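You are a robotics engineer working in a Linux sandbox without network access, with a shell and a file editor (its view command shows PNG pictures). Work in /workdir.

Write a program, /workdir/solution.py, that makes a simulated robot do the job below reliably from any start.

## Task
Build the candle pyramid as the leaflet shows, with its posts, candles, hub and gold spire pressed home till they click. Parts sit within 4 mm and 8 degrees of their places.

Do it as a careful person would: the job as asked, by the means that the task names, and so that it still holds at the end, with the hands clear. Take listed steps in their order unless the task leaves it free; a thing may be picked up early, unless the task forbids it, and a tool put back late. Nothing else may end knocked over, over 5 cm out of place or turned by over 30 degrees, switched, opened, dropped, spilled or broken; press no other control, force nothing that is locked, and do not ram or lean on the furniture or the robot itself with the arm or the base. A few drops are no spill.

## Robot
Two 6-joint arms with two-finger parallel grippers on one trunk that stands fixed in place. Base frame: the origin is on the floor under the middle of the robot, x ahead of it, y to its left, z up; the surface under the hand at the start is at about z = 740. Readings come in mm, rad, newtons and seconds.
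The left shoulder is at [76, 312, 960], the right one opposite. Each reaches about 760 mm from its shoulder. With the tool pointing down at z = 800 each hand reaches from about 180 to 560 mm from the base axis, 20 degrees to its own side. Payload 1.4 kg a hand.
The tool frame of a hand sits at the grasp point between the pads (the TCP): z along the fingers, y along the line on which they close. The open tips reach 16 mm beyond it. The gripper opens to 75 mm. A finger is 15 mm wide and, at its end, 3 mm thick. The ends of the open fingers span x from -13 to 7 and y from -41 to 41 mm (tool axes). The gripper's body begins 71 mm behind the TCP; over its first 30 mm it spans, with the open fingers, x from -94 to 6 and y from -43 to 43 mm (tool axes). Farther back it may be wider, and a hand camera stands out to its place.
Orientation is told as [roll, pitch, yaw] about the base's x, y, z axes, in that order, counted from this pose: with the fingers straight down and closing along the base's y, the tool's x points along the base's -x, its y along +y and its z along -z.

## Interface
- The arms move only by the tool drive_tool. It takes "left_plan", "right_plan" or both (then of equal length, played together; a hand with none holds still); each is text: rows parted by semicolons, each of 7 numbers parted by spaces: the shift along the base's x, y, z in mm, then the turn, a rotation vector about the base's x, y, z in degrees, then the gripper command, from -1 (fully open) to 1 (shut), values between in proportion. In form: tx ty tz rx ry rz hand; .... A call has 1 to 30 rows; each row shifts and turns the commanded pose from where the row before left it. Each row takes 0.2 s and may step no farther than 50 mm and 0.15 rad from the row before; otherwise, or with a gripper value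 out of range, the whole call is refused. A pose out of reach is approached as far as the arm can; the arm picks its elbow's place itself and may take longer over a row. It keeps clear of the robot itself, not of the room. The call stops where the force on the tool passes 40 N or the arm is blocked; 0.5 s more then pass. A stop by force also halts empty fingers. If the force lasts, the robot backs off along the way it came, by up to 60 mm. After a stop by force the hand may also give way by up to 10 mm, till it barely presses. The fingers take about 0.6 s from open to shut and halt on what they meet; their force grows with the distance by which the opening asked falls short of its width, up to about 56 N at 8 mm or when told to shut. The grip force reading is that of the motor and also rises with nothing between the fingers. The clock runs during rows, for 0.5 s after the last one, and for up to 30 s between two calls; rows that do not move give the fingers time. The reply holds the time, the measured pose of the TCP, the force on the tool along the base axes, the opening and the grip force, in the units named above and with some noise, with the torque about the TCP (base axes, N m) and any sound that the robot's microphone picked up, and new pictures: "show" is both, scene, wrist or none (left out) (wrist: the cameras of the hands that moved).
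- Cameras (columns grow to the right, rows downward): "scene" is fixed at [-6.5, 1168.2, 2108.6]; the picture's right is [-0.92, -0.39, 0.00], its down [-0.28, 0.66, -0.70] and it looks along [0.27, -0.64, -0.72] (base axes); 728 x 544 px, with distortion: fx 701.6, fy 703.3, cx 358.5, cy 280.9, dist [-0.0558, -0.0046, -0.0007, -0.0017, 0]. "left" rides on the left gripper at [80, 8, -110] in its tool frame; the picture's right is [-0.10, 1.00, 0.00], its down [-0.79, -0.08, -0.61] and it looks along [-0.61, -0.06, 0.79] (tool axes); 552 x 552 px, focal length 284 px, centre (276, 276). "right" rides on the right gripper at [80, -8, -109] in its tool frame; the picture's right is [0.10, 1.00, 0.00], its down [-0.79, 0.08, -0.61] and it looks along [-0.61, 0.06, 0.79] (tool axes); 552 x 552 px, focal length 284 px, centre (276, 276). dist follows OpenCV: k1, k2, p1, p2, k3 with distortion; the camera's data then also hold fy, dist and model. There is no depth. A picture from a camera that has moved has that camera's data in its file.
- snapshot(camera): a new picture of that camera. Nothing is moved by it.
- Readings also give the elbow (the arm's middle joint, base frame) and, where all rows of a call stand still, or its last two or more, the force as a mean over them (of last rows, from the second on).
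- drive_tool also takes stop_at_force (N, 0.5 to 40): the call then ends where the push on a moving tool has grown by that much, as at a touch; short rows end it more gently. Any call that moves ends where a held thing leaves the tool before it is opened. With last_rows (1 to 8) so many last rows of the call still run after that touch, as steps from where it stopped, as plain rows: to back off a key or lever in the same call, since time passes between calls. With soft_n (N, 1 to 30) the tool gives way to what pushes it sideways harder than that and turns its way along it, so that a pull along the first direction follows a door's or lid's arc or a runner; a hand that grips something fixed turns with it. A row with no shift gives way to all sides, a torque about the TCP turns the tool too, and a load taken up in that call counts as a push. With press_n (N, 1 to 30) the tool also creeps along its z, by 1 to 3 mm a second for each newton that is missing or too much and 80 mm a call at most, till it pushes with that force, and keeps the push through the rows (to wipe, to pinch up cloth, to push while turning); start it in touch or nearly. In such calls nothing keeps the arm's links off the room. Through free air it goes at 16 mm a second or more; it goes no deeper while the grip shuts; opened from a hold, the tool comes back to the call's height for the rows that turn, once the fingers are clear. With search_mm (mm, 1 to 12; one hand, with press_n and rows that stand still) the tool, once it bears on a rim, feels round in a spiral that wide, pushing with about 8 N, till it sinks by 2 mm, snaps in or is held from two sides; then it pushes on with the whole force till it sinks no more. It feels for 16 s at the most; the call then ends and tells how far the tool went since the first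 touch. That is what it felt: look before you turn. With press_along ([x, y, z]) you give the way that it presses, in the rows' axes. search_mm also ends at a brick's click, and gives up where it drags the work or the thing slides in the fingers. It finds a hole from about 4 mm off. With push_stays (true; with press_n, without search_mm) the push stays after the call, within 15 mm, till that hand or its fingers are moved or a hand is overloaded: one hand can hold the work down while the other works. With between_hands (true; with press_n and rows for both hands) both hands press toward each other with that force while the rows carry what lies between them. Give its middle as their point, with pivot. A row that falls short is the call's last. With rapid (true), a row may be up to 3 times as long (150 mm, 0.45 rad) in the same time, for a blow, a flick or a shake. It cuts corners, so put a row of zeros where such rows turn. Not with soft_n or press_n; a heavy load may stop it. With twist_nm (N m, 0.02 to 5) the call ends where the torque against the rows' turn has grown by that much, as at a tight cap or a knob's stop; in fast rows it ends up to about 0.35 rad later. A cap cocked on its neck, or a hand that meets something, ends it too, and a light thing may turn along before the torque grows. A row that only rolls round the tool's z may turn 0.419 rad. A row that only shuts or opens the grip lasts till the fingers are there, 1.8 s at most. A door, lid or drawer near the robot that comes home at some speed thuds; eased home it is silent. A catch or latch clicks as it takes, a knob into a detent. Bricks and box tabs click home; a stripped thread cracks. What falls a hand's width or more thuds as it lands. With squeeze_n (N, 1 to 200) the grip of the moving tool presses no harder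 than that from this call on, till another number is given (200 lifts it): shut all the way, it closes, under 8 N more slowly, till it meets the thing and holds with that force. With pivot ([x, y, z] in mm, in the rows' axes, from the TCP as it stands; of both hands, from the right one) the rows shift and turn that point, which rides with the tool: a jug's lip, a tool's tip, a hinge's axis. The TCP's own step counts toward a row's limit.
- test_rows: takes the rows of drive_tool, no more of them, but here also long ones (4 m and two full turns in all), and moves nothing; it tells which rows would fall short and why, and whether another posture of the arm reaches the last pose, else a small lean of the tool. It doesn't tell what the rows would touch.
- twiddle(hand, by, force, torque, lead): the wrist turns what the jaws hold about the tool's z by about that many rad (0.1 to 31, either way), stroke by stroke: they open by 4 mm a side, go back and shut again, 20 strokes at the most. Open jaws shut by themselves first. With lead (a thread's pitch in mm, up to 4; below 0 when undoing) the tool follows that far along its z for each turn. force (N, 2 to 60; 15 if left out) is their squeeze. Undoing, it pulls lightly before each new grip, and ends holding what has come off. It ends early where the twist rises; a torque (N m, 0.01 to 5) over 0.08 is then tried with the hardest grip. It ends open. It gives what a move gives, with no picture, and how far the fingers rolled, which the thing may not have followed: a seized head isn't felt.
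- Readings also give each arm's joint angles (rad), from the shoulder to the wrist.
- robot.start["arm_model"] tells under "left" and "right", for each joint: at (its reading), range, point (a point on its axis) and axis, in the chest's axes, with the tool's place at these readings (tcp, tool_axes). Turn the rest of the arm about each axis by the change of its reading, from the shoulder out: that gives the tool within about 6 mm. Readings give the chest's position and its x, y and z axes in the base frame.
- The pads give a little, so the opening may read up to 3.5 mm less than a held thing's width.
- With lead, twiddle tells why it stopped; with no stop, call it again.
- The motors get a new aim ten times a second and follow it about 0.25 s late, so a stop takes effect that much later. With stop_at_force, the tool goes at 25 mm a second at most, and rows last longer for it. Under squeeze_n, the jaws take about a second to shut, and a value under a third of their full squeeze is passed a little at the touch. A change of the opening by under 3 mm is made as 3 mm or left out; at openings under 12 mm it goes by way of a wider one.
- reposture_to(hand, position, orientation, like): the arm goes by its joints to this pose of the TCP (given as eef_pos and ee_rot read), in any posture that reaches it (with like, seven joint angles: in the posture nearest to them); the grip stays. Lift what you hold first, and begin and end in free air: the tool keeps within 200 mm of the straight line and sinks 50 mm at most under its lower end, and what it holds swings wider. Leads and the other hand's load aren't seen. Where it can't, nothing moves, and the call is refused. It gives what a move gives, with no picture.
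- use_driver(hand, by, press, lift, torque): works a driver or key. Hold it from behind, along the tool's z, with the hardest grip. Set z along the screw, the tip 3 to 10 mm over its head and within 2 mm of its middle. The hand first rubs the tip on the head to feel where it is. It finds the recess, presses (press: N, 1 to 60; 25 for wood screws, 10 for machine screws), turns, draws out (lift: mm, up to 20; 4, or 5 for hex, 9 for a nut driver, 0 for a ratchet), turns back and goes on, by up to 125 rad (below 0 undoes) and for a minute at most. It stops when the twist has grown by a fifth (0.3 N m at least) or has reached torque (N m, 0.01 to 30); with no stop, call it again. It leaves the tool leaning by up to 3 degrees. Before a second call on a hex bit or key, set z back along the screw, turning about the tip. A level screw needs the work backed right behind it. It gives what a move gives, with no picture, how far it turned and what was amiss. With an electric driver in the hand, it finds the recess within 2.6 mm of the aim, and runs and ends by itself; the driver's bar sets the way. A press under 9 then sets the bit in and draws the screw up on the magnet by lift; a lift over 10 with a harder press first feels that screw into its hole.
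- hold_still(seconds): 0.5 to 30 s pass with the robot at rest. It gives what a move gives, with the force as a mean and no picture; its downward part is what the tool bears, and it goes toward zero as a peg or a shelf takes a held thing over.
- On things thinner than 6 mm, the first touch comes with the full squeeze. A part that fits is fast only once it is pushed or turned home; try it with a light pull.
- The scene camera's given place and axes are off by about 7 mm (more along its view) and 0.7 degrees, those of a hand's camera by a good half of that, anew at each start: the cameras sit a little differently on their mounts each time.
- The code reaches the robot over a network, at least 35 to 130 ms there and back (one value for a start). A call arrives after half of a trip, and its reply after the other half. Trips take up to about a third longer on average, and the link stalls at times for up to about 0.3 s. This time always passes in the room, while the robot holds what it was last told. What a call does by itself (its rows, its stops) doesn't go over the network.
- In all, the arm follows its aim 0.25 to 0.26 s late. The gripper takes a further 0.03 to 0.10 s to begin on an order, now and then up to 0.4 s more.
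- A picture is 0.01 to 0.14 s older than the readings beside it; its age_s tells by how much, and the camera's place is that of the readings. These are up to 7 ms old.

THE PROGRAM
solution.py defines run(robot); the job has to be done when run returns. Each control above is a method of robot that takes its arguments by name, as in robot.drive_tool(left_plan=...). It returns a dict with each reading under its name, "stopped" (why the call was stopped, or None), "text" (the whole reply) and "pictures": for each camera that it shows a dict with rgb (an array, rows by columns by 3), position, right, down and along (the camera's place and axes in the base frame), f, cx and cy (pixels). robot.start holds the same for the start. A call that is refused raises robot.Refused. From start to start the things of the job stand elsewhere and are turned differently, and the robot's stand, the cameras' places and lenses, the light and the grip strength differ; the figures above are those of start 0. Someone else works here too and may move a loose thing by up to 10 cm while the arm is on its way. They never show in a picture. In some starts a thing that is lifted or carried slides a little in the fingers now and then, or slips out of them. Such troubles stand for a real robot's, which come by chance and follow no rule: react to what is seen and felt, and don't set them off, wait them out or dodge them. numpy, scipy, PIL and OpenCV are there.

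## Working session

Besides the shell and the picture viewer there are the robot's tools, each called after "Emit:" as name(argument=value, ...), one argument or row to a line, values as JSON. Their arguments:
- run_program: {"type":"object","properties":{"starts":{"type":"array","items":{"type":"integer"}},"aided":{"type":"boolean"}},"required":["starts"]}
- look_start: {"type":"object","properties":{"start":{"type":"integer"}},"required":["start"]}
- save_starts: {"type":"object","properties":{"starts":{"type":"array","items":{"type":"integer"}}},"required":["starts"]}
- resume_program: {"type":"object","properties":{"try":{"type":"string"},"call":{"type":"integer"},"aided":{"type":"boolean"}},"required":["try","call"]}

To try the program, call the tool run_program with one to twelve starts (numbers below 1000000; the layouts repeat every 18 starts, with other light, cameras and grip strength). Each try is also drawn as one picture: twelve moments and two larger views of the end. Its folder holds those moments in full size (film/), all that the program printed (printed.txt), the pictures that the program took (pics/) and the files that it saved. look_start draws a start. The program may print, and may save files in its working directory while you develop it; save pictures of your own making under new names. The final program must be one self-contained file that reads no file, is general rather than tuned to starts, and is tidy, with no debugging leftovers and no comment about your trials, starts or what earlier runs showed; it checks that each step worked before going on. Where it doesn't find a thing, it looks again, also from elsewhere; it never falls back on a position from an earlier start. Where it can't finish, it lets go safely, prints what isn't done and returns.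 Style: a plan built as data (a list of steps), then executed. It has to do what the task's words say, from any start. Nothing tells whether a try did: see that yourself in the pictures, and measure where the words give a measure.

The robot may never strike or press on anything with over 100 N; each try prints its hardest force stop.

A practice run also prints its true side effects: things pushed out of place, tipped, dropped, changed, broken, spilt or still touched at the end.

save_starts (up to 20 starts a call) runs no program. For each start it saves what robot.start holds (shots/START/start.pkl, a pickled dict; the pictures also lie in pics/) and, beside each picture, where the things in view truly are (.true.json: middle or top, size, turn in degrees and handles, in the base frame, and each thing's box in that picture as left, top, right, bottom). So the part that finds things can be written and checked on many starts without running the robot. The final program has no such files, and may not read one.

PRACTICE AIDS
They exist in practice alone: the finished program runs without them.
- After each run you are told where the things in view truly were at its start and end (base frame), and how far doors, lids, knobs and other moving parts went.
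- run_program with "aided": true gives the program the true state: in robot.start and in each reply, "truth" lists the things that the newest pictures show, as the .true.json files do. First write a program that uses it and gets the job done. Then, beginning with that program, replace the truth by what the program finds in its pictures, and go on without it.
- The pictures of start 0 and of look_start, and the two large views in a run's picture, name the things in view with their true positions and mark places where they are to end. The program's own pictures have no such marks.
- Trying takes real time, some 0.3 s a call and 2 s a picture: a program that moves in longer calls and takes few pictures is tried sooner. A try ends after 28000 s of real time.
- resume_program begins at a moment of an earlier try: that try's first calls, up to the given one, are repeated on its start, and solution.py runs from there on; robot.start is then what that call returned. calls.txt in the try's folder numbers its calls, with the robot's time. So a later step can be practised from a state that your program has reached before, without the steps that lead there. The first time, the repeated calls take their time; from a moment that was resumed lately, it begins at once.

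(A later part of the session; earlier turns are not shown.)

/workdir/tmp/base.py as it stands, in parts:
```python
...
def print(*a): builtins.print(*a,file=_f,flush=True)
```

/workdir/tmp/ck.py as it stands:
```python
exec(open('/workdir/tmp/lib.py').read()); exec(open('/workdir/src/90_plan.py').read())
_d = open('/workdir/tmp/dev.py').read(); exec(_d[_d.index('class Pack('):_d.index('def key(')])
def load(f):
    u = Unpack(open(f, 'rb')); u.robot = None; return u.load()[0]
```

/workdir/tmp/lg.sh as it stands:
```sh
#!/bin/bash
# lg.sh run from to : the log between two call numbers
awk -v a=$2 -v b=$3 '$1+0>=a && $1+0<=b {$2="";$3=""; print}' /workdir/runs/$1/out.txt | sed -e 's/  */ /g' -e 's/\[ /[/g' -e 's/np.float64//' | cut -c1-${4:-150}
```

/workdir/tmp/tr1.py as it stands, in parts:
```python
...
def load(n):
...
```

```bash
cd /workdir && cat tmp/rep.py; sed -n 1,200p tmp/dev.py
```

```text
# rebuilds a world and a view from a run's picture dump: replay(run, call)
exec(open('/workdir/tmp/ck.py').read())
_cache = {}
def replay(run, call):
    d = f'/workdir/runs/{run}'
    if run not in _cache: _cache[run] = sorted(glob.glob(d + '/ck_*.pkl'), key=os.path.getmtime)[0]
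    b = load(_cache[run]); w = b.world
    rgb, name, cam, tool, gap, parts, _ = pickle.load(open(f'{d}/p{call:04d}.pkl', 'rb'))
    arm = w.arms[name]; arm.read = tool; arm.errors[:] = 0; arm.angles = arm.solve(tool); arm.effects = arm.error_effects(arm.angles)
    arm.camera.local = inverse(tool) @ cam; arm.gap = gap
    for s, f in zip((1, -1), arm.fingers): f.local = at(0, s * gap / 2, 0)
    w.covariance[:] = 0; w.covariance[arm.states.start:arm.states.start + 6, arm.states.start:arm.states.start + 6] = np.diag(DRIFT ** 2)
    left = list(w.kit)
    for body in left: body.found = False; body.parent = None
    for n, T, q, held in parts:
        body = next(x for x in left if x.kind.name == n); left.remove(body)
        w.put(body, arm if held else None, T, spread(0.4, 1) if held else spread(0.3, 0.2))
        if held: arm.load = body
    v = View(dict(rgb=rgb, f=283.8, cx=276, cy=276, position=cam[:3, 3], right=cam[:3, 0], down=cam[:3, 1], along=cam[:3, 2])); v.arm = arm
    w.arrange(v); v.balance()
    return b, w, arm, v
def looks(run, pattern):
    return [int(l.split()[0]) for l in open(f'/workdir/runs/{run}/out.txt') if all(p in l for p in pattern.split(','))]


# ======== development harness
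import pickle, time, os, glob, functools, traceback, sys
np.set_printoptions(linewidth=220, suppress=True, precision=2)
LOG = open('out.txt', 'w'); T0 = time.time(); ST = {'calls': 0, 'time': 0, 'depth': 0, 'pic': 0, 'truth': []}
def note(*a): print('%3d %4d %4d' % (ST['calls'], ST['time'], time.time() - T0), ' ' * ST['depth'], *a, file=LOG, flush=True)
def brief(x):
    if isinstance(x, Arm): return x.name
    if isinstance(x, Body): return x.kind.name if x.kind else '?'
    if isinstance(x, Kind): return x.name
    if isinstance(x, Step): return str(x)
    if isinstance(x, np.ndarray) and x.shape == (4, 4):
        z = x[:3, 2]; return '<%.1f %.1f %.1f p%d h%d>' % (*x[:3, 3], np.degrees(np.arccos(min(1, abs(z[2])))), np.degrees(np.arctan2(x[0, 1] * -1, x[1, 1])))
    if isinstance(x, (float, np.floating)): return '%.2f' % x
    if isinstance(x, (int, str, bool, np.bool_)) or x is None: return str(x)
    if isinstance(x, tuple) and len(x) < 7: return '(' + ' '.join(map(brief, x)) + ')'
    return ''
def trace(cls, name, after=None):
    f = getattr(cls, name)
    @functools.wraps(f)
    def g(self, *a, **k):
        if after is None: note(name, *map(brief, a))
        ST['depth'] += 1
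        try: r = f(self, *a, **k)
        finally: ST['depth'] -= 1
        if after: note(name, *after(self, r, *a, **k))
        return r
    setattr(cls, name, g)
class Spy:
    def __init__(s, robot): s.robot, s.start, s.Refused = robot, robot.start, robot.Refused
    def __getattr__(s, n):
        def call(**k):
            if ST['calls'] > MAX_CALLS: raise Abort
            r = getattr(s.robot, n)(**k); ST['calls'] += 1; ST['time'] = r.get('time', ST['time'])
            if 'left_eef_pos' in r: ST['last'] = (r['time'], r['left_eef_pos'], r['right_eef_pos'])
            extra = [l for l in r['text'].split('\n') if l and not l.startswith(('time', 'left_', 'right_', 'chest', 'picture')) and 'joints allow' not in l and not l.startswith('stops so far')]
            if extra and n != 'snapshot': note('!!', ' / '.join(extra)[:400])
            if 'truth' in r and r.get('pictures'): ST['truth'] = r['truth']
            return r
        return call
def tip(arm):
    b = arm.load
    return carry(b.pose(), (0, 0, b.solid.skin[:, 2].min())) if b else arm.pose()[:3, 3]
def off(self, arm):
    if not arm.load or 'seat' not in ST or ST['seat'].part is not arm.load: return ''
    return 'OFF %s tilt %.1f' % (ST['seat'].offset(), np.degrees(np.arccos(min(1, arm.load.pose()[2, 2]))))
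TRUE = {'pyramid base': (BASE, 32), 'turntable': (TURNTABLE, 81), 'little fir': (FIR, 27), 'little toadstool': (TOADSTOOL, 20.5), 'turned post': (POST, 63.5), 'red candle': (CANDLE, 35), 'fan hub': (HUB, 16)}
_look = Sight.look
def look(self, arm, *needed, f=_look):
    pic = self.picture; keep = []
    self.picture = lambda a: keep.append(pic(a)) or keep[-1]
    try: return f(self, arm, *needed)
    finally:
        del self.picture
        v = keep[0]; self.world.arrange(v); im = cv2.resize(v.rgb.astype('u1')[:, :, ::-1], None, fx=2, fy=2, interpolation=cv2.INTER_CUBIC)
        for b in self.world.parts + arm.fingers:
            for p in v.outline(b.solid, b.pose())[1]: cv2.circle(im, tuple(int(x) for x in ((p + .5) * 2 - .5) * 16), 12, (255, 0, 255), -1, cv2.LINE_AA, 4)
        cv2.imwrite('v%04d.jpg' % ST['calls'], im[::-1, ::-1][330:])
        pickle.dump((v.rgb.astype('u1'), arm.name, v.pose, arm.pose(), arm.gap, [(b.kind.name, b.pose(), self.quality.get(b), b is arm.load) for b in self.world.parts], ST['truth']), open('p%04d.pkl' % ST['calls'], 'wb'))
        q = self.quality; show = list(needed) + [b for b in q if b not in needed and b.kind and (b.kind is BASE or q[b][0] < SURE and q[b][1] > 30)]
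        arm = arm if f is _look else self.world.arms[OTHER_HAND[arm.name]]
        note('look' if f is _look else 'WATCH', arm.name, ' '.join('%s %.2f/%d' % (b.kind.name[:6], *q.get(b, (0, 0))) for b in show), off(self, arm), 'hand %s' % arm.load.local[:3, 3] if arm.load else '')
Sight.look = look; _watch = Sight.watch; Sight.watch = lambda s, a, p: look(s, a, p, f=_watch)
for n in ('reach', 'stroke', 'put_aside', 'aim', 'pick', 'let_go', 'turn_rotor', 'fit', 'align', 'search', 'relay', 'set_down', 'recover', 'survey', 'press_on', 'press_down', 'stand_by', 'shove'):
    if hasattr(Builder, n): trace(Builder, n)
for n in ('enter', 'sink', 'bottom_out'): trace(Seating, n)
_sinit = Seating.__init__
def sinit(self, *a): _sinit(self, *a); ST['seat'] = self; note('seating')
Seating.__init__ = sinit
_tinit = Trouble.__init__
class Abort(Exception): pass
def tinit(self, *a):
    note('TROUBLE', a[0]); _tinit(self, *a); ST['troubles'] = ST.get('troubles', 0) + 1
    if ST['troubles'] > MAX_TROUBLES: raise Abort
MAX_TROUBLES = 99; MAX_CALLS = 1000
Trouble.__init__ = tinit
trace(Builder, 'misfit', lambda s, r, *a: ('%.2f aside %.2f high %.1f deg, clicks %d popped %d' % (r[0], r[1], r[2] / DEG, s.world.clicks, s.world.popped),))
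trace(Builder, 'stroke_plan', lambda s, r, *a: (brief(r),))

trace(Moves, 'coax', lambda s, r, arm, *a: ('F', arm.force, off(s, arm)))
trace(Sight, 'confirm', lambda s, r, v, b, h, g, *a: (b.kind.name, brief(h), len(g), r, brief(b.pose()) if r else '', s.quality.get(b) if r else ''))
trace(Sight, 'mend', lambda s, r, v, b: (b.kind.name, s.quality.get(b), brief(b.pose())))
trace(Moves, 'travel', lambda s, r, arm, T: (arm.name, brief(T), gap_between(T, arm.pose())[:3], 'q3 %.2f' % arm.angles[2]))
trace(Moves, 'line', lambda s, r, arm, *T, **k: (brief(T[-1]), 'err', gap_between(T[-1], arm.pose())[:3], 'F', arm.force, off(s, arm)))
trace(Moves, 'push', lambda s, r, arm, f, *a: (f, 'F', arm.force, 'gap', arm.gap, off(s, arm)))
trace(Moves, 'relax', lambda s, r, arm: ('F', arm.force, off(s, arm)))
trace(Moves, 'grip', lambda s, r, arm, o: (brief(o), 'gap', arm.gap, 'F', arm.force))
DROPS = []; FORCE_DROPS = False
_send = Moves.send
def send(self, arm, commands):
    if arm.load and arm.load.kind.name in DROPS and 'seat' in ST and ST['seat'].part is arm.load and len(commands) > 5:
        DROPS.remove(arm.load.kind.name); f = ST['rng'].uniform(.25, 1); note('FORCED DROP', arm.load.kind.name, '%.2f' % f)
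        _send(self, arm, commands[:int(f * len(commands)) + 1]); note('dropped at', brief(arm.load.pose())); self.grip(arm, arm.gap + 10); self.grip(arm, 0.0); raise Trouble('forced drop')
    return _send(self, arm, commands)
Moves.send = send
class Pack(pickle.Pickler):
    def persistent_id(s, o):
        if isinstance(o, (Kind, Solid, Step)): return next(i for i, x in enumerate(shared()) if x is o)
        if isinstance(o, Spy): return 'robot'
        if isinstance(o, type) and o.__name__ in CLASSES: return o.__name__
class Unpack(pickle.Unpickler):
    def persistent_load(s, i): return s.robot if i == 'robot' else globals()[i] if isinstance(i, str) else shared()[i]
CLASSES = 'Builder World Arm Body Sight Moves'.split()
def shared():
    kinds = [BASE, POST_RACK, VANE_RACK, TURNTABLE, FIR, TOADSTOOL, POST, CANDLE, CROWN, HUB, VANE, SPIRE]
    return kinds + [k.solid for k in kinds] + FINGERS + [PALM] + PLAN
def key(last): return '%.1f_%s' % (last[0], '_'.join('%.0f' % x for x in (*last[1], *last[2])))
def checkpoint(b, index):
    a = b.active; b.moves.send(a, [a.command])
    with open('ck_%s.pkl' % key(ST['last']), 'wb') as f: Pack(f).dump((b, index, ST['calls']))
    note('CHECKPOINT before step', index, 'call', ST['calls'], 'real %d s' % (time.time() - T0))
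def begin(robot):
    robot = Spy(robot); st = robot.start
    if st.get('time', 0) > 1:
        now = np.r_[st['time'], st['left_eef_pos'], st['right_eef_pos']]
        far = lambda f: np.abs(np.float64(os.path.basename(f)[3:-4].split('_')) - now).max()
        f = min(sorted(glob.glob('/workdir/runs/*/ck_*.pkl'), reverse=True), key=far); note('resume', f, now); assert far(f) < 4, now
        u = Unpack(open(f, 'rb')); u.robot = robot; b, index, ST['calls'] = u.load(); w = b.world
        if not hasattr(b, 'watcher'):
            b.watcher = None; seated = sum(x.kind.click for x in w.kit if x.seat); w.clicks, w.popped = seated, seated - w.clicks
        return b, index
    return Builder(robot), -1
def run(robot):
    b, first = begin(robot); first = max(first, 0)
    ST['rng'] = np.random.default_rng(int(abs(robot.start['right_eef_pos'][0] * 1000 + robot.start['left_eef_pos'][1] * 10)))
    if FORCE_DROPS: DROPS.append(str(ST['rng'].choice(['fir', 'fir', 'fir', 'toadstool', 'candle'])))
    try:
        for i in range(first, min(len(PLAN), first + STEPS)):
            note('=== STEP', i, PLAN[i])
            if carry_out(b, PLAN[i]): 
                note('GAVE UP'); print('GAVE UP at', i)
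                if not (FORCE_DROPS and PLAN[i].kind in (FIR, TOADSTOOL, CANDLE) and not b.active.load): break
                x = b.spare(PLAN[i].kind)[0]; x.seat = PLAN[i]; x.found = True; b.world.clicks += x.kind.click
            checkpoint(b, i + 1)
    except Exception:
        note(traceback.format_exc()); print(traceback.format_exc()[-300:])
```

```bash
cd /workdir && tmp/lg.sh 036_start431 700 791 190 | head -190
```

```text
700 line <363.3 -347.8 760.9 p0 h12> err [8.47 0.14 1.26] F [3. 0. 0.5]
701 line <354.6 -349.8 760.9 p0 h12> err [5.15 0.13 1.09] F [0.6 0.3 -1. ]
702 line <368.6 -346.7 820.9 p0 h12> err [0.14 1.33 1. ] F [0.1 -0.6 -0.5]
703 look right vane r 0.88/197 base 0.87/24
704 CHECKPOINT before step 22 call 704 real 2138 s
704 === STEP 22 fit the spire
704 fit fit the spire
704 misfit 304.44 aside -196.49 high 0.3 deg, clicks 7 popped 0
704 pick right spire <-5.4 0.9 35.7 p37 h-10>
704 reach right spire <-5.4 0.9 35.7 p37 h-10> 29.60
705 travel right <482.1 -369.9 824.8 p36 h-13> [0.11 2.77 2.12] q3 2.13
706 confirm spire None 1 False
706 confirm spire None 0 False
706 mend spire ((0.1144075474693195), 53) <487.3 -371.2 740.0 p0 h-3>
706 TROUBLE the spire does not show where it should
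706 look right spire 0.11/53
706 recover spire
707 relax F [0.2 0.3 -0.4]
708 line <482.4 -366.4 876.7 p36 h-13> err [1.36 0.54 0.91] F [-0.3 -0.2 -1. ]
709 travel right <408.1 -343.7 937.2 p17 h-9> [-0.03 -2.33 1.17] q3 1.80
710 look right base 0.87/74
710 confirm spire hub 2 False
710 confirm spire None 10 True <511.1 -386.9 746.1 p64 h-7> ((0.8091794964767111), 15)
710 search
710 fit fit the spire
710 misfit 322.64 aside -190.43 high 64.4 deg, clicks 7 popped 0
710 pick right spire <-0.0 -3.4 36.1 p29 h90>
710 reach right spire <-0.0 -3.4 36.1 p29 h90> 23.60
711 travel right <478.8 -383.2 807.2 p62 h102> [3.44 2.34 3.45] q3 2.61
712 confirm spire None 1 False
712 mend spire ((0.26262768193779573), 47) <511.0 -387.1 746.1 p64 h-7>
712 TROUBLE the spire does not show where it should
712 look right spire 0.26/47 base 0.85/43
712 recover spire
713 relax F [-0.5 -0.5 -0.7]
714 line <481.7 -379.2 859.5 p62 h102> err [2.16 -1.58 1.71] F [-0.1 0.4 -2.4]
715 travel right <432.5 -357.5 943.3 p17 h-10> [1.76 -0.44 2.38] q3 1.65
716 look right base 0.86/67
716 confirm spire hub 2 False
716 confirm spire None 10 True <495.0 -383.6 740.0 p0 h-1> ((0.683317815941287), 23)
716 search
716 fit fit the spire
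716 misfit 317.05 aside -196.54 high 0.2 deg, clicks 7 popped 0
716 pick right spire <-5.1 -1.9 35.7 p37 h20>
716 reach right spire <-5.1 -1.9 35.7 p37 h20> 29.60
717 travel right <489.8 -385.3 824.7 p37 h18> [2.58 1.9 0.58] q3 2.01
718 confirm spire None 1 False
718 confirm spire None 0 False
718 mend spire ((0.2627289023444236), 53) <495.0 -383.5 740.0 p0 h-1>
718 TROUBLE the spire does not show where it should
718 look right spire 0.26/53 base 0.82/64
718 recover spire
719 relax F [-0.1 0.8 0.6]
720 line <492.8 -382.7 876.5 p37 h18> err [1.18 -1.17 0.69] F [-0.2 0.6 -0.6]
721 travel right <416.5 -354.1 937.2 p17 h-10> [-1.03 -1.44 0.39] q3 1.76
722 look right base 0.86/70
722 confirm spire hub 2 False
722 confirm spire None 10 True <512.7 -387.5 746.4 p77 h-10> ((0.61946558653075), 28)
722 search
722 fit fit the spire
722 misfit 323.11 aside -190.09 high 77.7 deg, clicks 7 popped 0
722 relay <465.5 -67.9 936.5 p0 h45>
722 pick right spire <10.7 -0.0 30.5 p59 h0>
722 reach right spire <10.7 -0.0 30.5 p59 h0> 29.60
723 travel right <486.1 -379.4 808.1 p20 h-10> [3.4 0.23 0.83] q3 1.68
724 look right spire 0.49/45
725 line <486.0 -379.3 775.3 p22 h-11> err [2.89 -1.45 2.51] F [0.6 -0.9 1.6]
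726 look right spire 0.52/38
728 line <486.9 -379.7 759.5 p23 h-11> err [1.9 -0.26 1.68] F [0.5 -1.1 1.1]
731 grip 0.00 gap 14.5 F [-0.4 -0.44 0.6 ]
732 line <485.5 -379.5 791.2 p22 h-11> err [0.46 0.37 -0.25] F [-0.4 1. -1.1]
733 look right spire 0.55/20 hand [-21.86 0.6 24.19]
733 set_down right <295.8 37.8 747.1 p88 h-108>
735 travel right <284.4 9.4 782.4 p28 h70> [0.59 -1.99 -0.62] q3 2.23
736 look right spire 0.56/20 base 0.81/85 hand [-22.59 0.3 23.02]
738 line <285.8 7.8 755.5 p27 h69> err [0.12 0.7 3.88] F [-1.5 -1.3 4.6]
738 let_go right None
739 relax F [0.3 -1.4 0.4]
740 grip 21.80 gap 21.3 F [-0.35 -0.73 0.19]
741 line <286.8 8.3 805.0 p27 h69> err [0.27 0.46 -1.08] F [0.7 0.9 -2.2]
742 look right spire 0.53/37 base 0.78/112
742 pick left spire <10.6 -1.9 30.3 p75 h169>
742 reach left spire <10.6 -1.9 30.3 p75 h169> 29.60
743 travel right <285.0 -330.0 1000.0 p14 h0> [-0.15 0.75 0.2 ] q3 1.97
744 travel left <291.1 7.6 805.4 p14 h-108> [0.31 -2.49 2.99] q3 1.41
745 look left spire 0.58/43 base 0.83/103
746 line <293.1 12.2 770.3 p15 h-108> err [-0.9 -0.27 0.38] F [-1. -0.5 0.2]
747 look left spire 0.49/50 base 0.80/97
748 line <293.0 12.0 756.5 p15 h-109> err [-0.39 1.55 1.4 ] F [-1.6 0.2 4.7]
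751 grip 0.00 gap 14.3 F [0.24 0.3 1.95]
752 line <294.8 10.8 789.3 p15 h-109> err [0.81 -0.74 -0.69] F [0.6 -1.1 -1.8]
753 look left spire 0.49/40 base 0.79/99 hand [24.26 0.24 18.56]
753 seating
755 travel left <454.0 -63.7 998.4 p74 h-24> [-4.8 0.08 -3.07] q3 1.91
755 stand_by
756 travel right <341.4 -122.3 1043.1 p52 h29> [-1.69 -2.36 1.63] q3 2.13
757 WATCH left spire 0.63/20 base 0.83/46 OFF [-6.81 -3.57 27.66] tilt 4.3 hand [27.2 0.27 17. ]
758 confirm spire left 14 False
758 mend spire ((0.4480815806279674), 46) <456.0 -66.9 965.0 p3 h163>
758 look left spire 0.45/46 hub 0.81/27 OFF [-7.2 -5.39 28.42] tilt 3.8 hand [26.37 0.22 16. ]
759 enter 9.50 1.50
761 WATCH left spire 0.65/17 base 0.83/48 OFF [-0.22 0.63 18.51] tilt 1.5 hand [26.65 0.3 14.53]
762 confirm spire left 14 False
762 mend spire ((0.40740889871219), 35) <468.7 -66.6 954.4 p2 h165>
762 look left spire 0.41/35 hub 0.82/66 OFF [1.16 4.02 17.85] tilt 2.0 hand [26.41 0.18 16.08]
764 WATCH left spire 0.69/15 base 0.83/46 OFF [2.56 0.9 26.01] tilt 0.8 hand [26.57 0.21 15.37]
765 confirm spire left 14 False
765 mend spire ((0.43645250440371086), 40) <467.6 -70.4 963.2 p1 h165>
765 look left spire 0.44/40 hub 0.77/55 OFF [2.34 0.26 26.65] tilt 1.7 hand [26.55 0.16 15.63]
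765 TROUBLE the spire is caught above its seat
765 recover None
766 relax F [-0.5 0.5 0.4] OFF [2.56 0.51 28.18] tilt 1.9
767 line <458.3 -65.8 1043.7 p79 h-22> err [-0.52 0.55 0.88] F [-1.3 1.7 -0.6] OFF [1.7 0.56 79.02] tilt 1.7
767 search
767 fit fit the spire
767 misfit 1.79 aside 79.02 high 1.9 deg, clicks 7 popped 0
767 seating
768 travel left <460.5 -60.9 999.3 p77 h-57> [0.59 -1.27 -2.48] q3 1.94
768 stand_by
769 travel right <342.5 -122.8 1043.1 p52 h29> [-1.23 0.06 -0.36] q3 2.12
770 WATCH left spire 0.66/22 base 0.83/45 OFF [2.61 -0.58 28.28] tilt 1.2 hand [28.75 0.18 17.19]
771 confirm spire left 14 False
771 mend spire ((0.4471328685109757), 46) <465.3 -71.5 965.3 p0 h130>
771 look left spire 0.45/46 hub 0.85/44 OFF [1.92 -2.54 28.77] tilt 0.7 hand [27.99 -0.05 15.82]
772 enter 9.50 1.50
774 WATCH left spire 0.57/23 base 0.84/48 OFF [0.55 2.65 16.7 ] tilt 5.3 hand [28.48 -0.01 13.17]
775 look left spire 0.45/31 hub 0.82/66 OFF [0.93 4.64 16.53] tilt 4.3 hand [28.27 0.14 14.35]
777 WATCH left spire 0.51/26 base 0.86/46 OFF [3.04 -0.68 16.31] tilt 1.8 hand [28.22 0.14 13.95]
778 confirm spire left 14 False
778 mend spire ((0.33161719120040783), 37) <467.4 -71.3 953.0 p1 h130>
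778 look left spire 0.33/37 hub 0.81/66 OFF [2.92 -0.56 16.43] tilt 1.7 hand [27.93 0.11 14.12]
780 confirm spire left 14 False
780 mend spire ((0.43157871956037647), 31) <465.9 -68.6 953.1 p0 h130>
780 WATCH left spire 0.43/31 base 0.85/40 OFF [0.42 0.22 16.54] tilt 1.0 hand [27.87 0.1 14.01]
781 confirm spire left 14 False
781 mend spire ((0.3727502293791644), 31) <466.1 -68.5 953.0 p1 h130>
781 look left spire 0.37/31 hub 0.82/45 OFF [0.55 0.45 16.45] tilt 1.1 hand [27.79 0.2 13.84]
782 line <460.1 -59.0 971.0 p84 h-59> err [2.28 -1.83 9.99] F [-0.5 0.9 1.6] OFF [4.39 0.74 15.84] tilt 1.4
784 confirm spire left 14 True <464.3 -67.4 929.8 p5 h130> ((0.6903945527398746), 16)
784 mend spire ((0.6903945527398746), 16) <464.3 -67.4 929.8 p5 h130>
784 WATCH left spire 0.69/16 base 0.86/43 OFF [-2.47 -0.72 -6.75] tilt 6.0 hand [50.54 -0.84 11.5 ]
785 confirm spire left 14 False
785 mend spire ((0.22231058472146822), 18) <464.4 -67.5 929.8 p6 h130>
785 TROUBLE the spire does not show where it should
785 look left spire 0.22/18 hub 0.67/67 OFF [-2.59 -0.54 -6.76] tilt 6.0 hand [50.96 -1. 12.33]
785 recover spire
786 relax F [-0.2 2.3 0.6] OFF [-2.47 0.05 -6.25] tilt 5.9
787 line <460.7 -58.8 1031.9 p86 h-59> err [-1.02 1.37 -1.45] F [0.6 -1. -1.2] OFF [-4.48 0.33 42.24] tilt 6.2
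787 search
787 put_aside left
787 TROUBLE there is no place to put the spire down
787 recover None
788 relax F [0.3 -0.2 -0.5] OFF [-4.39 1.38 41.94] tilt 6.3
789 line <460.5 -56.8 1080.2 p86 h-59> err [-1.28 -0.05 -0.24] F [0. -0.2 -1.5] OFF [-5.51 0.44 91.67] tilt 6.5
789 search
789 fit fit the spire
789 misfit 5.53 aside 91.67 high 6.1 deg, clicks 7 popped 0
789 put_aside left
789 TROUBLE there is no place to put the spire down
789 recover None
790 relax F [-0.9 1. -0.9] OFF [-5.43 0.98 91.28] tilt 6.4
791 line <459.7 -56.4 1129.5 p86 h-59> err [-1.28 -0.1 -1.53] F [0.3 -1.4 -0.5] OFF [-6.31 0.11 139.75] tilt 6.4
791 search
791 put_aside left
791 TROUBLE there is no place to put the spire down
791 GAVE UP
```

```bash
cd /workdir && grep -n "spire" runs/036_start431/out.txt | head -12 | cut -c1-170; python3 - <<'EOF'
import cv2, numpy as np
ims=[cv2.imread(f'/workdir/runs/036_start431/v{n:04d}.jpg') for n in (706,710,712,718,724,733)]
ims=[cv2.resize(i,None,fx=.6,fy=.6,interpolation=cv2.INTER_AREA) for i in ims]
cv2.imwrite('/workdir/tmp/a.png',np.vstack([np.hstack(ims[:3]),np.hstack(ims[3:])]))
EOF
```

```text
17:  8    7   41   confirm spire None 1 True <495.8 -362.8 740.0 p0 h0> (np.float64(0.8386608835938142), 26)
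923:704 1197 2138  === STEP 22 fit the spire
924:704 1197 2138  fit fit the spire
926:704 1197 2138   pick right spire <-5.4 0.9 35.7 p37 h-10>
927:704 1197 2138    reach right spire <-5.4 0.9 35.7 p37 h-10> 29.60
929:706 1199 2143      confirm spire None 1 False  
930:706 1199 2143      confirm spire None 0 False  
931:706 1199 2143     mend spire (np.float64(0.1144075474693195), 53) <487.3 -371.2 740.0 p0 h-3>
932:706 1199 2143     TROUBLE the spire does not show where it should
933:706 1199 2143     look right spire 0.11/53  
934:706 1199 2143  recover spire
939:710 1204 2149   confirm spire hub 2 False  
```

View /workdir/tmp/a.png

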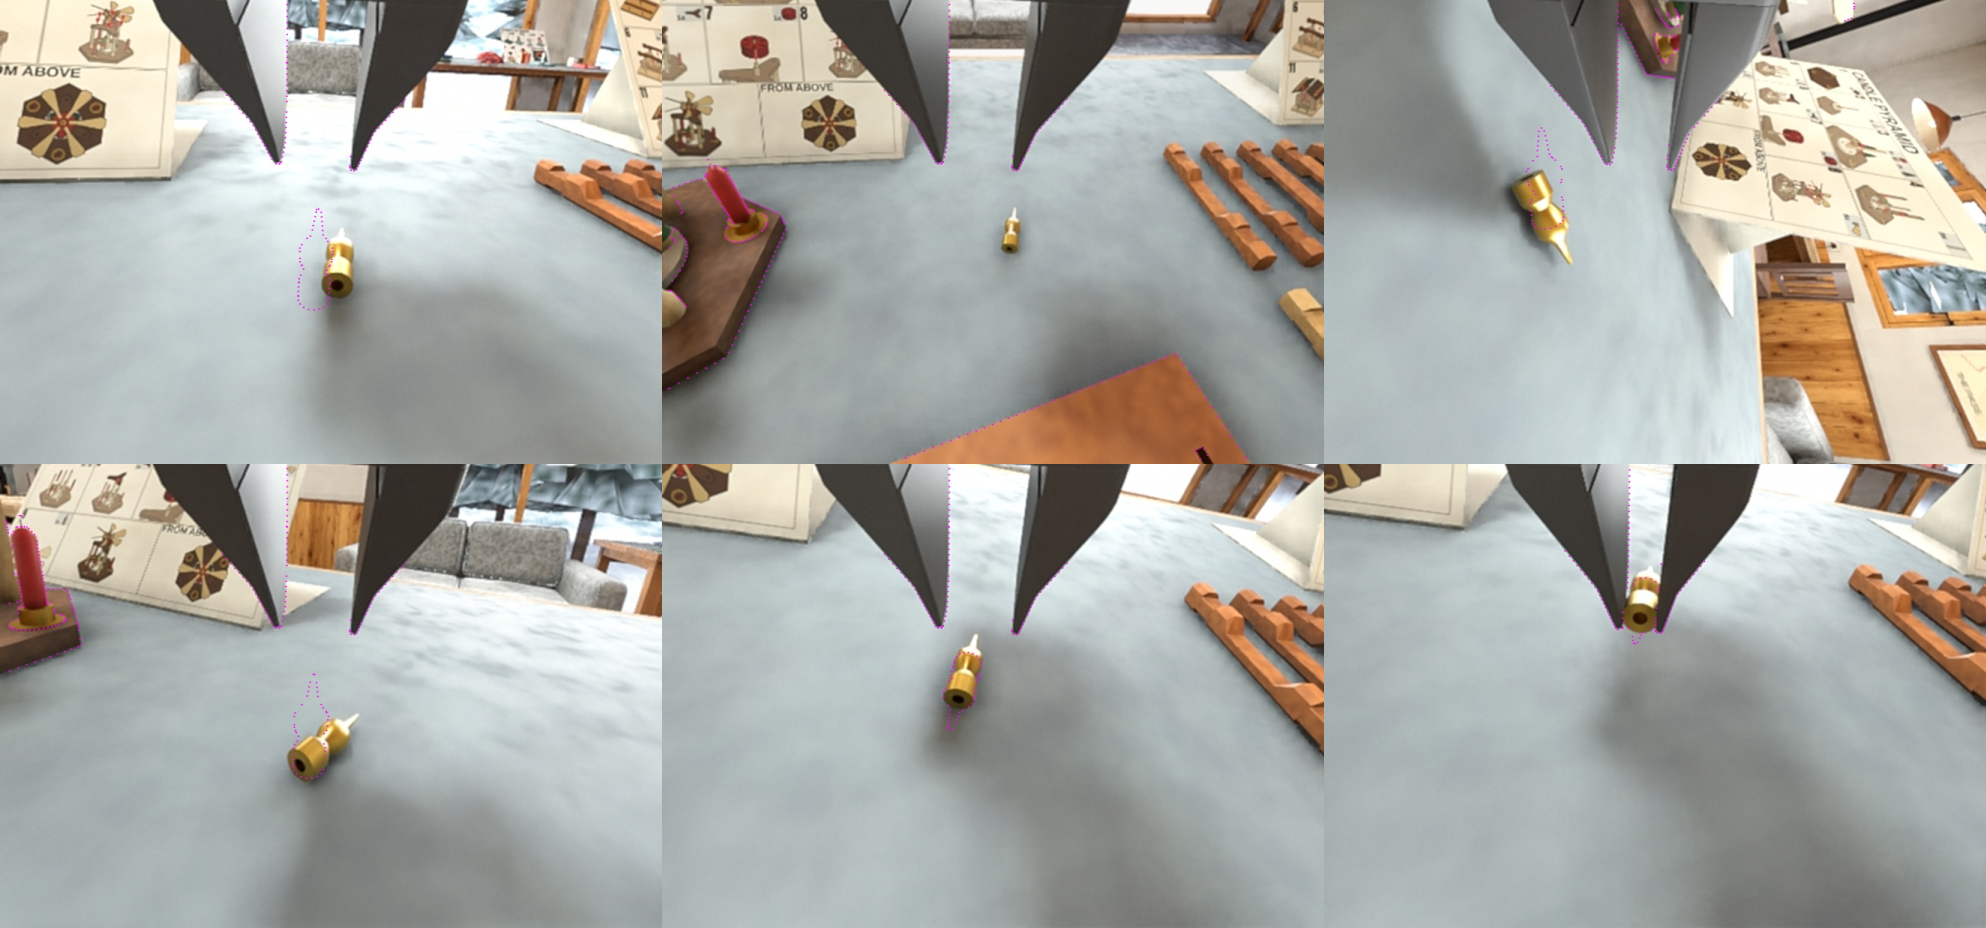

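```bash
cd /workdir && python3 - <<'EOF'
import pickle,glob,numpy as np
np.set_printoptions(suppress=True,precision=1)
for f in sorted(glob.glob('runs/036_start431/p0*.pkl')):
    rgb,name,cam,tool,gap,parts,_=pickle.load(open(f,'rb'))
    for n,T,q,h in parts:
        if n=='spire' and q and int(f[-8:-4])<707: print(f[-8:-4],name,T[:3,3],np.round(q,2),tool[:3,3])
EOF
grep -n "STEP\|shove" runs/036_start431/out.txt | cut -c1-100 | tail -16
```

```text
0010 right [ 483.5 -352.8  740. ] [ 0.9 30. ] [ 297.3 -132.9  980.4]
0019 left [ 490.9 -372.6  740. ] [ 0.7 18. ] [316.3 151.8 979.5]
0035 left [ 490.4 -372.   740. ] [ 0.7 20. ] [468.4 -61.2 926.5]
0037 left [ 490.3 -371.7  740. ] [ 0.7 18. ] [465.  -58.8 904.8]
0039 left [ 490.4 -371.6  740. ] [ 0.8 22. ] [464.4 -58.8 905.1]
0041 left [ 490.2 -371.5  740. ] [ 0.7 24. ] [463.6 -59.9 903.5]
0045 left [ 490.3 -371.4  740. ] [ 0.8 30. ] [464.1 -60.4 903.7]
0047 left [ 490.4 -371.4  740. ] [ 0.8 24. ] [464.2 -62.  903.1]
0054 left [ 490.6 -371.6  740. ] [ 0.8 25. ] [466.5 -63.2 959.8]
0063 left [ 490.4 -371.8  740. ] [ 0.6 10. ] [330.  155.  802.6]
0065 left [ 490.1 -371.6  740. ] [ 0.7 17. ] [439.5 -44.  835.3]
0067 left [ 490.  -371.6  740. ] [ 0.6 16. ] [437.6 -39.9 811.5]
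0069 left [ 490.  -371.6  740. ] [ 0.6 16. ] [435.3 -43.4 811.4]
0071 left [ 489.6 -371.6  740. ] [ 0.6 18. ] [434.8 -39.9 810.8]
0078 left [ 489.6 -371.5  740. ] [ 0.7 16. ] [436.4 -42.  848.2]
0081 left [ 489.7 -371.7  740. ] [ 0.8 24. ] [463.6 -60.2 961.9]
0083 left [ 489.8 -371.9  740. ] [ 0.7 20. ] [465.5 -60.8 877.3]
0092 left [ 490.1 -372.2  740. ] [ 0.8 22. ] [465.1 -56.9 960. ]
0094 left [ 490.2 -372.4  740. ] [ 0.7 19. ] [467.3 -59.7 878.2]
0117 left [ 490.6 -372.7  740. ] [ 0.8 16. ] [386.8  68.1 991.1]
0119 left [ 490.7 -372.8  740. ] [ 0.5 14. ] [455.7 123.7 828.8]
0121 left [ 490.7 -372.8  740. ] [ 0.5 13. ] [454.2 122.8 774.9]
0127 left [ 490.7 -372.9  740. ] [ 0.6 13. ] [454.6 122.7 785.8]
0138 left [ 490.4 -373.   740. ] [ 0.8 10. ] [446.2 -37.3 860.4]
0150 left [ 490.3 -373.1  740. ] [ 0.7 18. ] [469.  -61.5 961.5]
0162 left [ 490.4 -373.2  740. ] [ 0.8 19. ] [466.5 -61.8 959.9]
0214 left [ 489.2 -373.5  740. ] [ 0.8 27. ] [ 429.7 -123.9  861. ]
0216 left [ 489.1 -373.4  740. ] [ 0.7 28. ] [ 431.3 -120.   840.2]
0218 left [ 489.  -373.3  740. ] [ 0.6 29. ] [ 427.7 -121.9  840.4]
0220 left [ 488.9 -373.3  740. ] [ 0.6 30. ] [ 428.4 -122.2  839.9]
0229 left [ 488.9 -373.3  740. ] [ 0.8 29. ] [ 428.4 -122.8  930.2]
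0242 left [ 488.6 -373.4  740. ] [ 0.7 23. ] [526.5 -57.6 864.7]
0252 left [ 488.6 -373.3  740. ] [ 0.8 29. ] [530.8 -56.1 928.7]
0263 left [ 488.5 -373.5  740. ] [ 0.7 13. ] [424.6  -9.8 864.1]
0265 left [ 488.5 -373.5  740. ] [ 0.7 19. ] [422.2  -6.  840.8]
0273 left [ 488.7 -373.6  740. ] [ 0.7 23. ] [421.5  -8.2 929.7]
0332 left [ 490.1 -372.5  740. ] [ 0.6 13. ] [373.  -69.4 840.6]
0334 left [ 489.9 -372.6  740. ] [ 0.5 12. ] [373.7 -65.  821.4]
0336 left [ 489.6 -372.7  740. ] [ 0.6 14. ] [374.  -68.4 821.4]
0345 left [ 489.8 -372.8  740. ] [ 0.8 18. ] [372.8 -65.9 874.6]
0349 right [ 488.9 -371.6  740. ] [ 0.8 21. ] [ 549.4 -267.5  813.3]
0351 right [ 488.3 -371.8  740. ] [ 0.7 19. ] [ 542.1 -272.   775.6]
0356 right [ 488.1 -371.6  740. ] [ 0.8 26. ] [ 540.5 -273.1  805.6]
0359 left [ 488.4 -371.5  740. ] [ 0.8 23. ] [ 362.5   18.8 1006.4]
0363 left [ 488.6 -371.7  740. ] [ 0.8 23. ] [ 362.7   18.9 1005.7]
0369 left [ 488.7 -371.7  740. ] [ 0.8 21. ] [ 362.3   18.7 1005.1]
0372 left [ 488.7 -371.9  740. ] [ 0.8 22. ] [ 362.3   18.6 1005. ]
0375 left [ 488.7 -372.   740. ] [ 0.8 23. ] [ 362.2   18.6 1004.8]
0378 left [ 488.6 -372.   740. ] [ 0.8 23. ] [ 362.1   18.7 1004.6]
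0385 left [ 488.8 -372.1  740. ] [ 0.8 21. ] [ 362.3   18.7 1004. ]
0390 right [ 488.  -371.3  740.1] [ 0.8 44. ] [ 512.9 -435.4  808.4]
0392 right [ 487.8 -371.1  740.1] [ 0.8 50. ] [ 513.  -436.6  776.9]
0396 right [ 487.7 -371.1  740.1] [ 0.8 47. ] [ 510.9 -436.5  795.2]
0399 left [ 487.6 -371.   740.1] [ 0.7 25. ] [ 363.3   24.4 1018. ]
0403 left [ 487.3 -370.7  740.1] [ 0.8 19. ] [ 362.9   24.  1017.3]
0406 left [ 487.1 -370.8  740.1] [ 0.8 21. ] [ 363.    23.7 1017. ]
0417 left [ 487.  -370.7  740.1] [ 0.8 20. ] [ 363.1   23.5 1016.5]
0422 right [ 487.2 -370.9  740. ] [ 0.8 13. ] [ 334.7 -469.1  825.3]
0429 right [ 487.3 -370.7  740. ] [ 0.7 27. ] [ 338.1 -475.9  820.2]
0432 left [ 487.3 -370.7  740. ] [ 0.8 22. ] [ 375.2   31.9 1046.5]
0436 left [ 487.4 -370.3  740. ] [ 0.7 22. ] [ 375.2   31.9 1046.8]
0439 left [ 487.4 -370.1  740. ] [ 0.8 23. ] [ 375.3   31.6 1047. ]
0442 left [ 487.2 -370.   740. ] [ 0.7 26. ] [ 375.3   31.2 1047.2]
0445 left [ 487.1 -370.   740. ] [ 0.8 27. ] [ 375.5   31.1 1047.3]
0454 left [ 487.1 -369.8  740. ] [ 0.8 21. ] [ 375.6   30.6 1047.7]
0466 right [ 487.1 -369.9  740. ] [ 0.8 35. ] [ 482.6  -77.1 1002.4]
0468 right [ 487.  -370.5  740. ] [ 0.9 10. ] [ 268.7 -370.5  819.4]
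0473 right [ 486.7 -371.   740. ] [ 0.9 30. ] [ 334.2 -358.7  821.5]
0475 right [ 486.6 -371.1  740. ] [ 0.8 33. ] [ 352.3 -232.4  829.4]
0477 right [ 486.7 -371.1  740. ] [ 0.7 25. ] [ 354.3 -232.2  798.1]
0481 right [ 486.8 -371.   740. ] [ 0.8 31. ] [ 352.  -232.   822.8]
0484 left [ 487.  -371.2  740. ] [ 0.8 23. ] [ 374.7   31.2 1047.7]
0488 left [ 487.3 -371.   740. ] [ 0.8 23. ] [ 375.    31.3 1047.8]
0491 left [ 487.4 -371.   740. ] [ 0.8 23. ] [ 375.1   31.2 1048.1]
0494 left [ 487.5 -371.1  740. ] [ 0.8 20. ] [ 375.3   31.  1048.2]
0498 left [ 487.5 -371.1  740. ] [ 0.8 20. ] [ 375.2   30.9 1048.4]
0507 left [ 487.6 -371.1  740. ] [ 0.7 22. ] [ 375.4   30.4 1048.9]
0520 right [ 487.5 -371.2  740. ] [ 0.8 42. ] [ 484.   -73.9 1005.2]
0522 right [ 487.5 -371.1  740. ] [ 0.8 30. ] [ 365.1 -277.3  828.4]
0524 right [ 487.5 -371.1  740. ] [ 0.8 25. ] [ 362.4 -276.8  798. ]
0528 right [ 487.5 -371.1  740. ] [ 0.8 29. ] [ 365.5 -276.6  821.2]
0531 left [ 487.3 -371.2  740. ] [ 0.7 24. ] [ 375.9   33.6 1047.3]
0535 left [ 487.4 -371.2  740. ] [ 0.8 26. ] [ 375.9   33.3 1047.6]
0538 left [ 487.4 -371.2  740. ] [ 0.8 26. ] [ 375.9   33.1 1047.9]
0542 left [ 487.4 -371.2  740. ] [ 0.8 24. ] [ 375.8   32.8 1048.1]
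0545 left [ 487.4 -371.2  740. ] [ 0.8 23. ] [ 375.8   32.5 1048.2]
0548 left [ 487.5 -371.2  740. ] [ 0.8 23. ] [ 375.9   32.4 1048.1]
0552 left [ 487.6 -371.2  740. ] [ 0.7 22. ] [ 375.9   32.  1048.3]
0560 left [ 487.7 -371.2  740. ] [ 0.8 23. ] [ 376.    31.6 1048.7]
0575 right [ 487.5 -370.9  740. ] [ 0.8 27. ] [ 375.2 -320.6  827.5]
0577 right [ 487.4 -370.9  740. ] [ 0.8 28. ] [ 372.6 -319.6  797.9]
0581 right [ 487.3 -371.   740. ] [ 0.8 29. ] [ 374.3 -320.9  821.9]
0584 left [ 487.3 -371.1  740. ] [ 0.7 23. ] [ 378.1   33.7 1050.3]
0588 left [ 487.4 -371.1  740. ] [ 0.8 23. ] [ 378.1   33.5 1050.4]
0592 left [ 487.5 -371.1  740. ] [ 0.8 26. ] [ 377.7   33.2 1050.5]
0595 left [ 487.6 -371.1  740. ] [ 0.8 25. ] [ 377.6   33.1 1050.6]
0599 left [ 487.7 -371.2  740. ] [ 0.8 25. ] [ 377.4   32.8 1050.7]
0608 left [ 487.8 -371.3  740.1] [ 0.8 24. ] [ 377.3   32.1 1050.8]
0620 right [ 487.9 -371.4  740. ] [ 0.8 28. ] [379.3 -36.4 997.1]
0622 right [ 487.7 -370.9  740.1] [ 0.8 27. ] [ 385.2 -364.8  828.6]
0624 right [ 487.5 -371.1  740.1] [ 0.8 24. ] [ 384.2 -364.8  797.8]
0628 right [ 487.5 -371.2  740.1] [ 0.8 29. ] [ 386.8 -365.9  823.9]
0631 left [ 487.4 -371.3  740.1] [ 0.7 27. ] [ 375.5   31.3 1047.7]
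0635 left [ 487.4 -371.1  740. ] [ 0.7 23. ] [ 375.4   31.1 1047.9]
0638 left [ 487.5 -370.9  740. ] [ 0.7 23. ] [ 375.2   31.  1048.2]
0647 left [ 487.6 -370.8  740. ] [ 0.7 26. ] [ 375.6   30.5 1048.7]
0660 right [ 487.8 -370.9  740. ] [ 0.8 29. ] [381.4 -38.9 995.9]
0662 right [ 487.9 -370.8  740. ] [ 0.8 21. ] [ 396.8 -409.4  830.4]
0664 right [ 487.7 -371.   740. ] [ 0.7 21. ] [ 393.9 -408.7  799.4]
0672 left [ 487.9 -371.   740. ] [ 0.8 22. ] [ 375.3   30.9 1047.1]
0676 left [ 488.1 -370.9  740. ] [ 0.8 22. ] [ 375.2   30.6 1047.5]
0679 left [ 488.1 -371.   740. ] [ 0.8 24. ] [ 375.    30.4 1047.5]
0683 left [ 488.2 -371.   740. ] [ 0.7 28. ] [ 375.    30.1 1047.8]
0692 left [ 488.3 -371.   740.1] [ 0.8 23. ] [ 375.    29.4 1048.2]
0697 right [ 487.6 -371.1  740. ] [ 0.9 20. ] [ 443.1 -329.2  824.3]
0703 right [ 487.3 -371.2  740. ] [ 0. 26.] [ 369.7 -346.1  821. ]
0706 right [ 487.3 -371.2  740. ] [ 0.1 53. ] [ 482.2 -367.1  826.9]
348:253  491  909  === STEP 9 fit the post
380:274  520  952  === STEP 10 fit the candle
415:300  563 1016  === STEP 11 fit the candle
448:322  594 1058  === STEP 12 fit the candle
482:346  629 1110  === STEP 13 fit the crown plate
534:387  680 1195  === STEP 14 fit the hub
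576:419  727 1278  === STEP 15 fit the vane
621:456  783 1382  === STEP 16 fit the vane
638:466  799 1414   shove 69
686:509  870 1532  === STEP 17 fit the vane
747:562  952 1663  === STEP 18 fit the vane
805:610 1030 1832  === STEP 19 fit the vane
857:649 1095 1951  === STEP 20 fit the vane
912:694 1174 2108  === STEP 21 replace the vane rack
913:694 1174 2108  shove -70.87
923:704 1197 2138  === STEP 22 fit the spire
```

```bash
cd /workdir && tmp/lg.sh 036_start431 692 704 170; python3 - <<'EOF'
import cv2, numpy as np
ims=[cv2.imread(f'/workdir/runs/036_start431/v{n:04d}.jpg') for n in (697,703)]
cv2.imwrite('/workdir/tmp/a.png',np.hstack([cv2.resize(i,None,fx=.7,fy=.7,interpolation=cv2.INTER_AREA) for i in ims]))
EOF
```

```text
692 WATCH right vane 0.72/68 base 0.83/45
693 look right vane 0.73/42
693 misfit 0.27 aside -0.19 high 0.5 deg, clicks 7 popped 0
694 CHECKPOINT before step 21 call 694 real 2108 s
694 === STEP 21 replace the vane rack
694 shove -70.87
695 travel left <285.0 330.0 1000.0 p14 h0> [-0.21 0.02 -0.43] q3 1.92
696 travel right <439.7 -330.3 820.9 p0 h12> [1.07 -0. 2.95] q3 1.56
697 look right vane r 0.88/193 base 0.84/51
698 line <439.3 -330.7 760.9 p0 h12> err [2.5 -1.57 3.36] F [-0.7 0.6 1.6]
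700 line <363.3 -347.8 760.9 p0 h12> err [8.47 0.14 1.26] F [3. 0. 0.5]
701 line <354.6 -349.8 760.9 p0 h12> err [5.15 0.13 1.09] F [0.6 0.3 -1. ]
702 line <368.6 -346.7 820.9 p0 h12> err [0.14 1.33 1. ] F [0.1 -0.6 -0.5]
703 look right vane r 0.88/197 base 0.87/24
704 CHECKPOINT before step 22 call 704 real 2138 s
704 === STEP 22 fit the spire
704 fit fit the spire
704 misfit 304.44 aside -196.49 high 0.3 deg, clicks 7 popped 0
704 pick right spire <-5.4 0.9 35.7 p37 h-10>
704 reach right spire <-5.4 0.9 35.7 p37 h-10> 29.60
```

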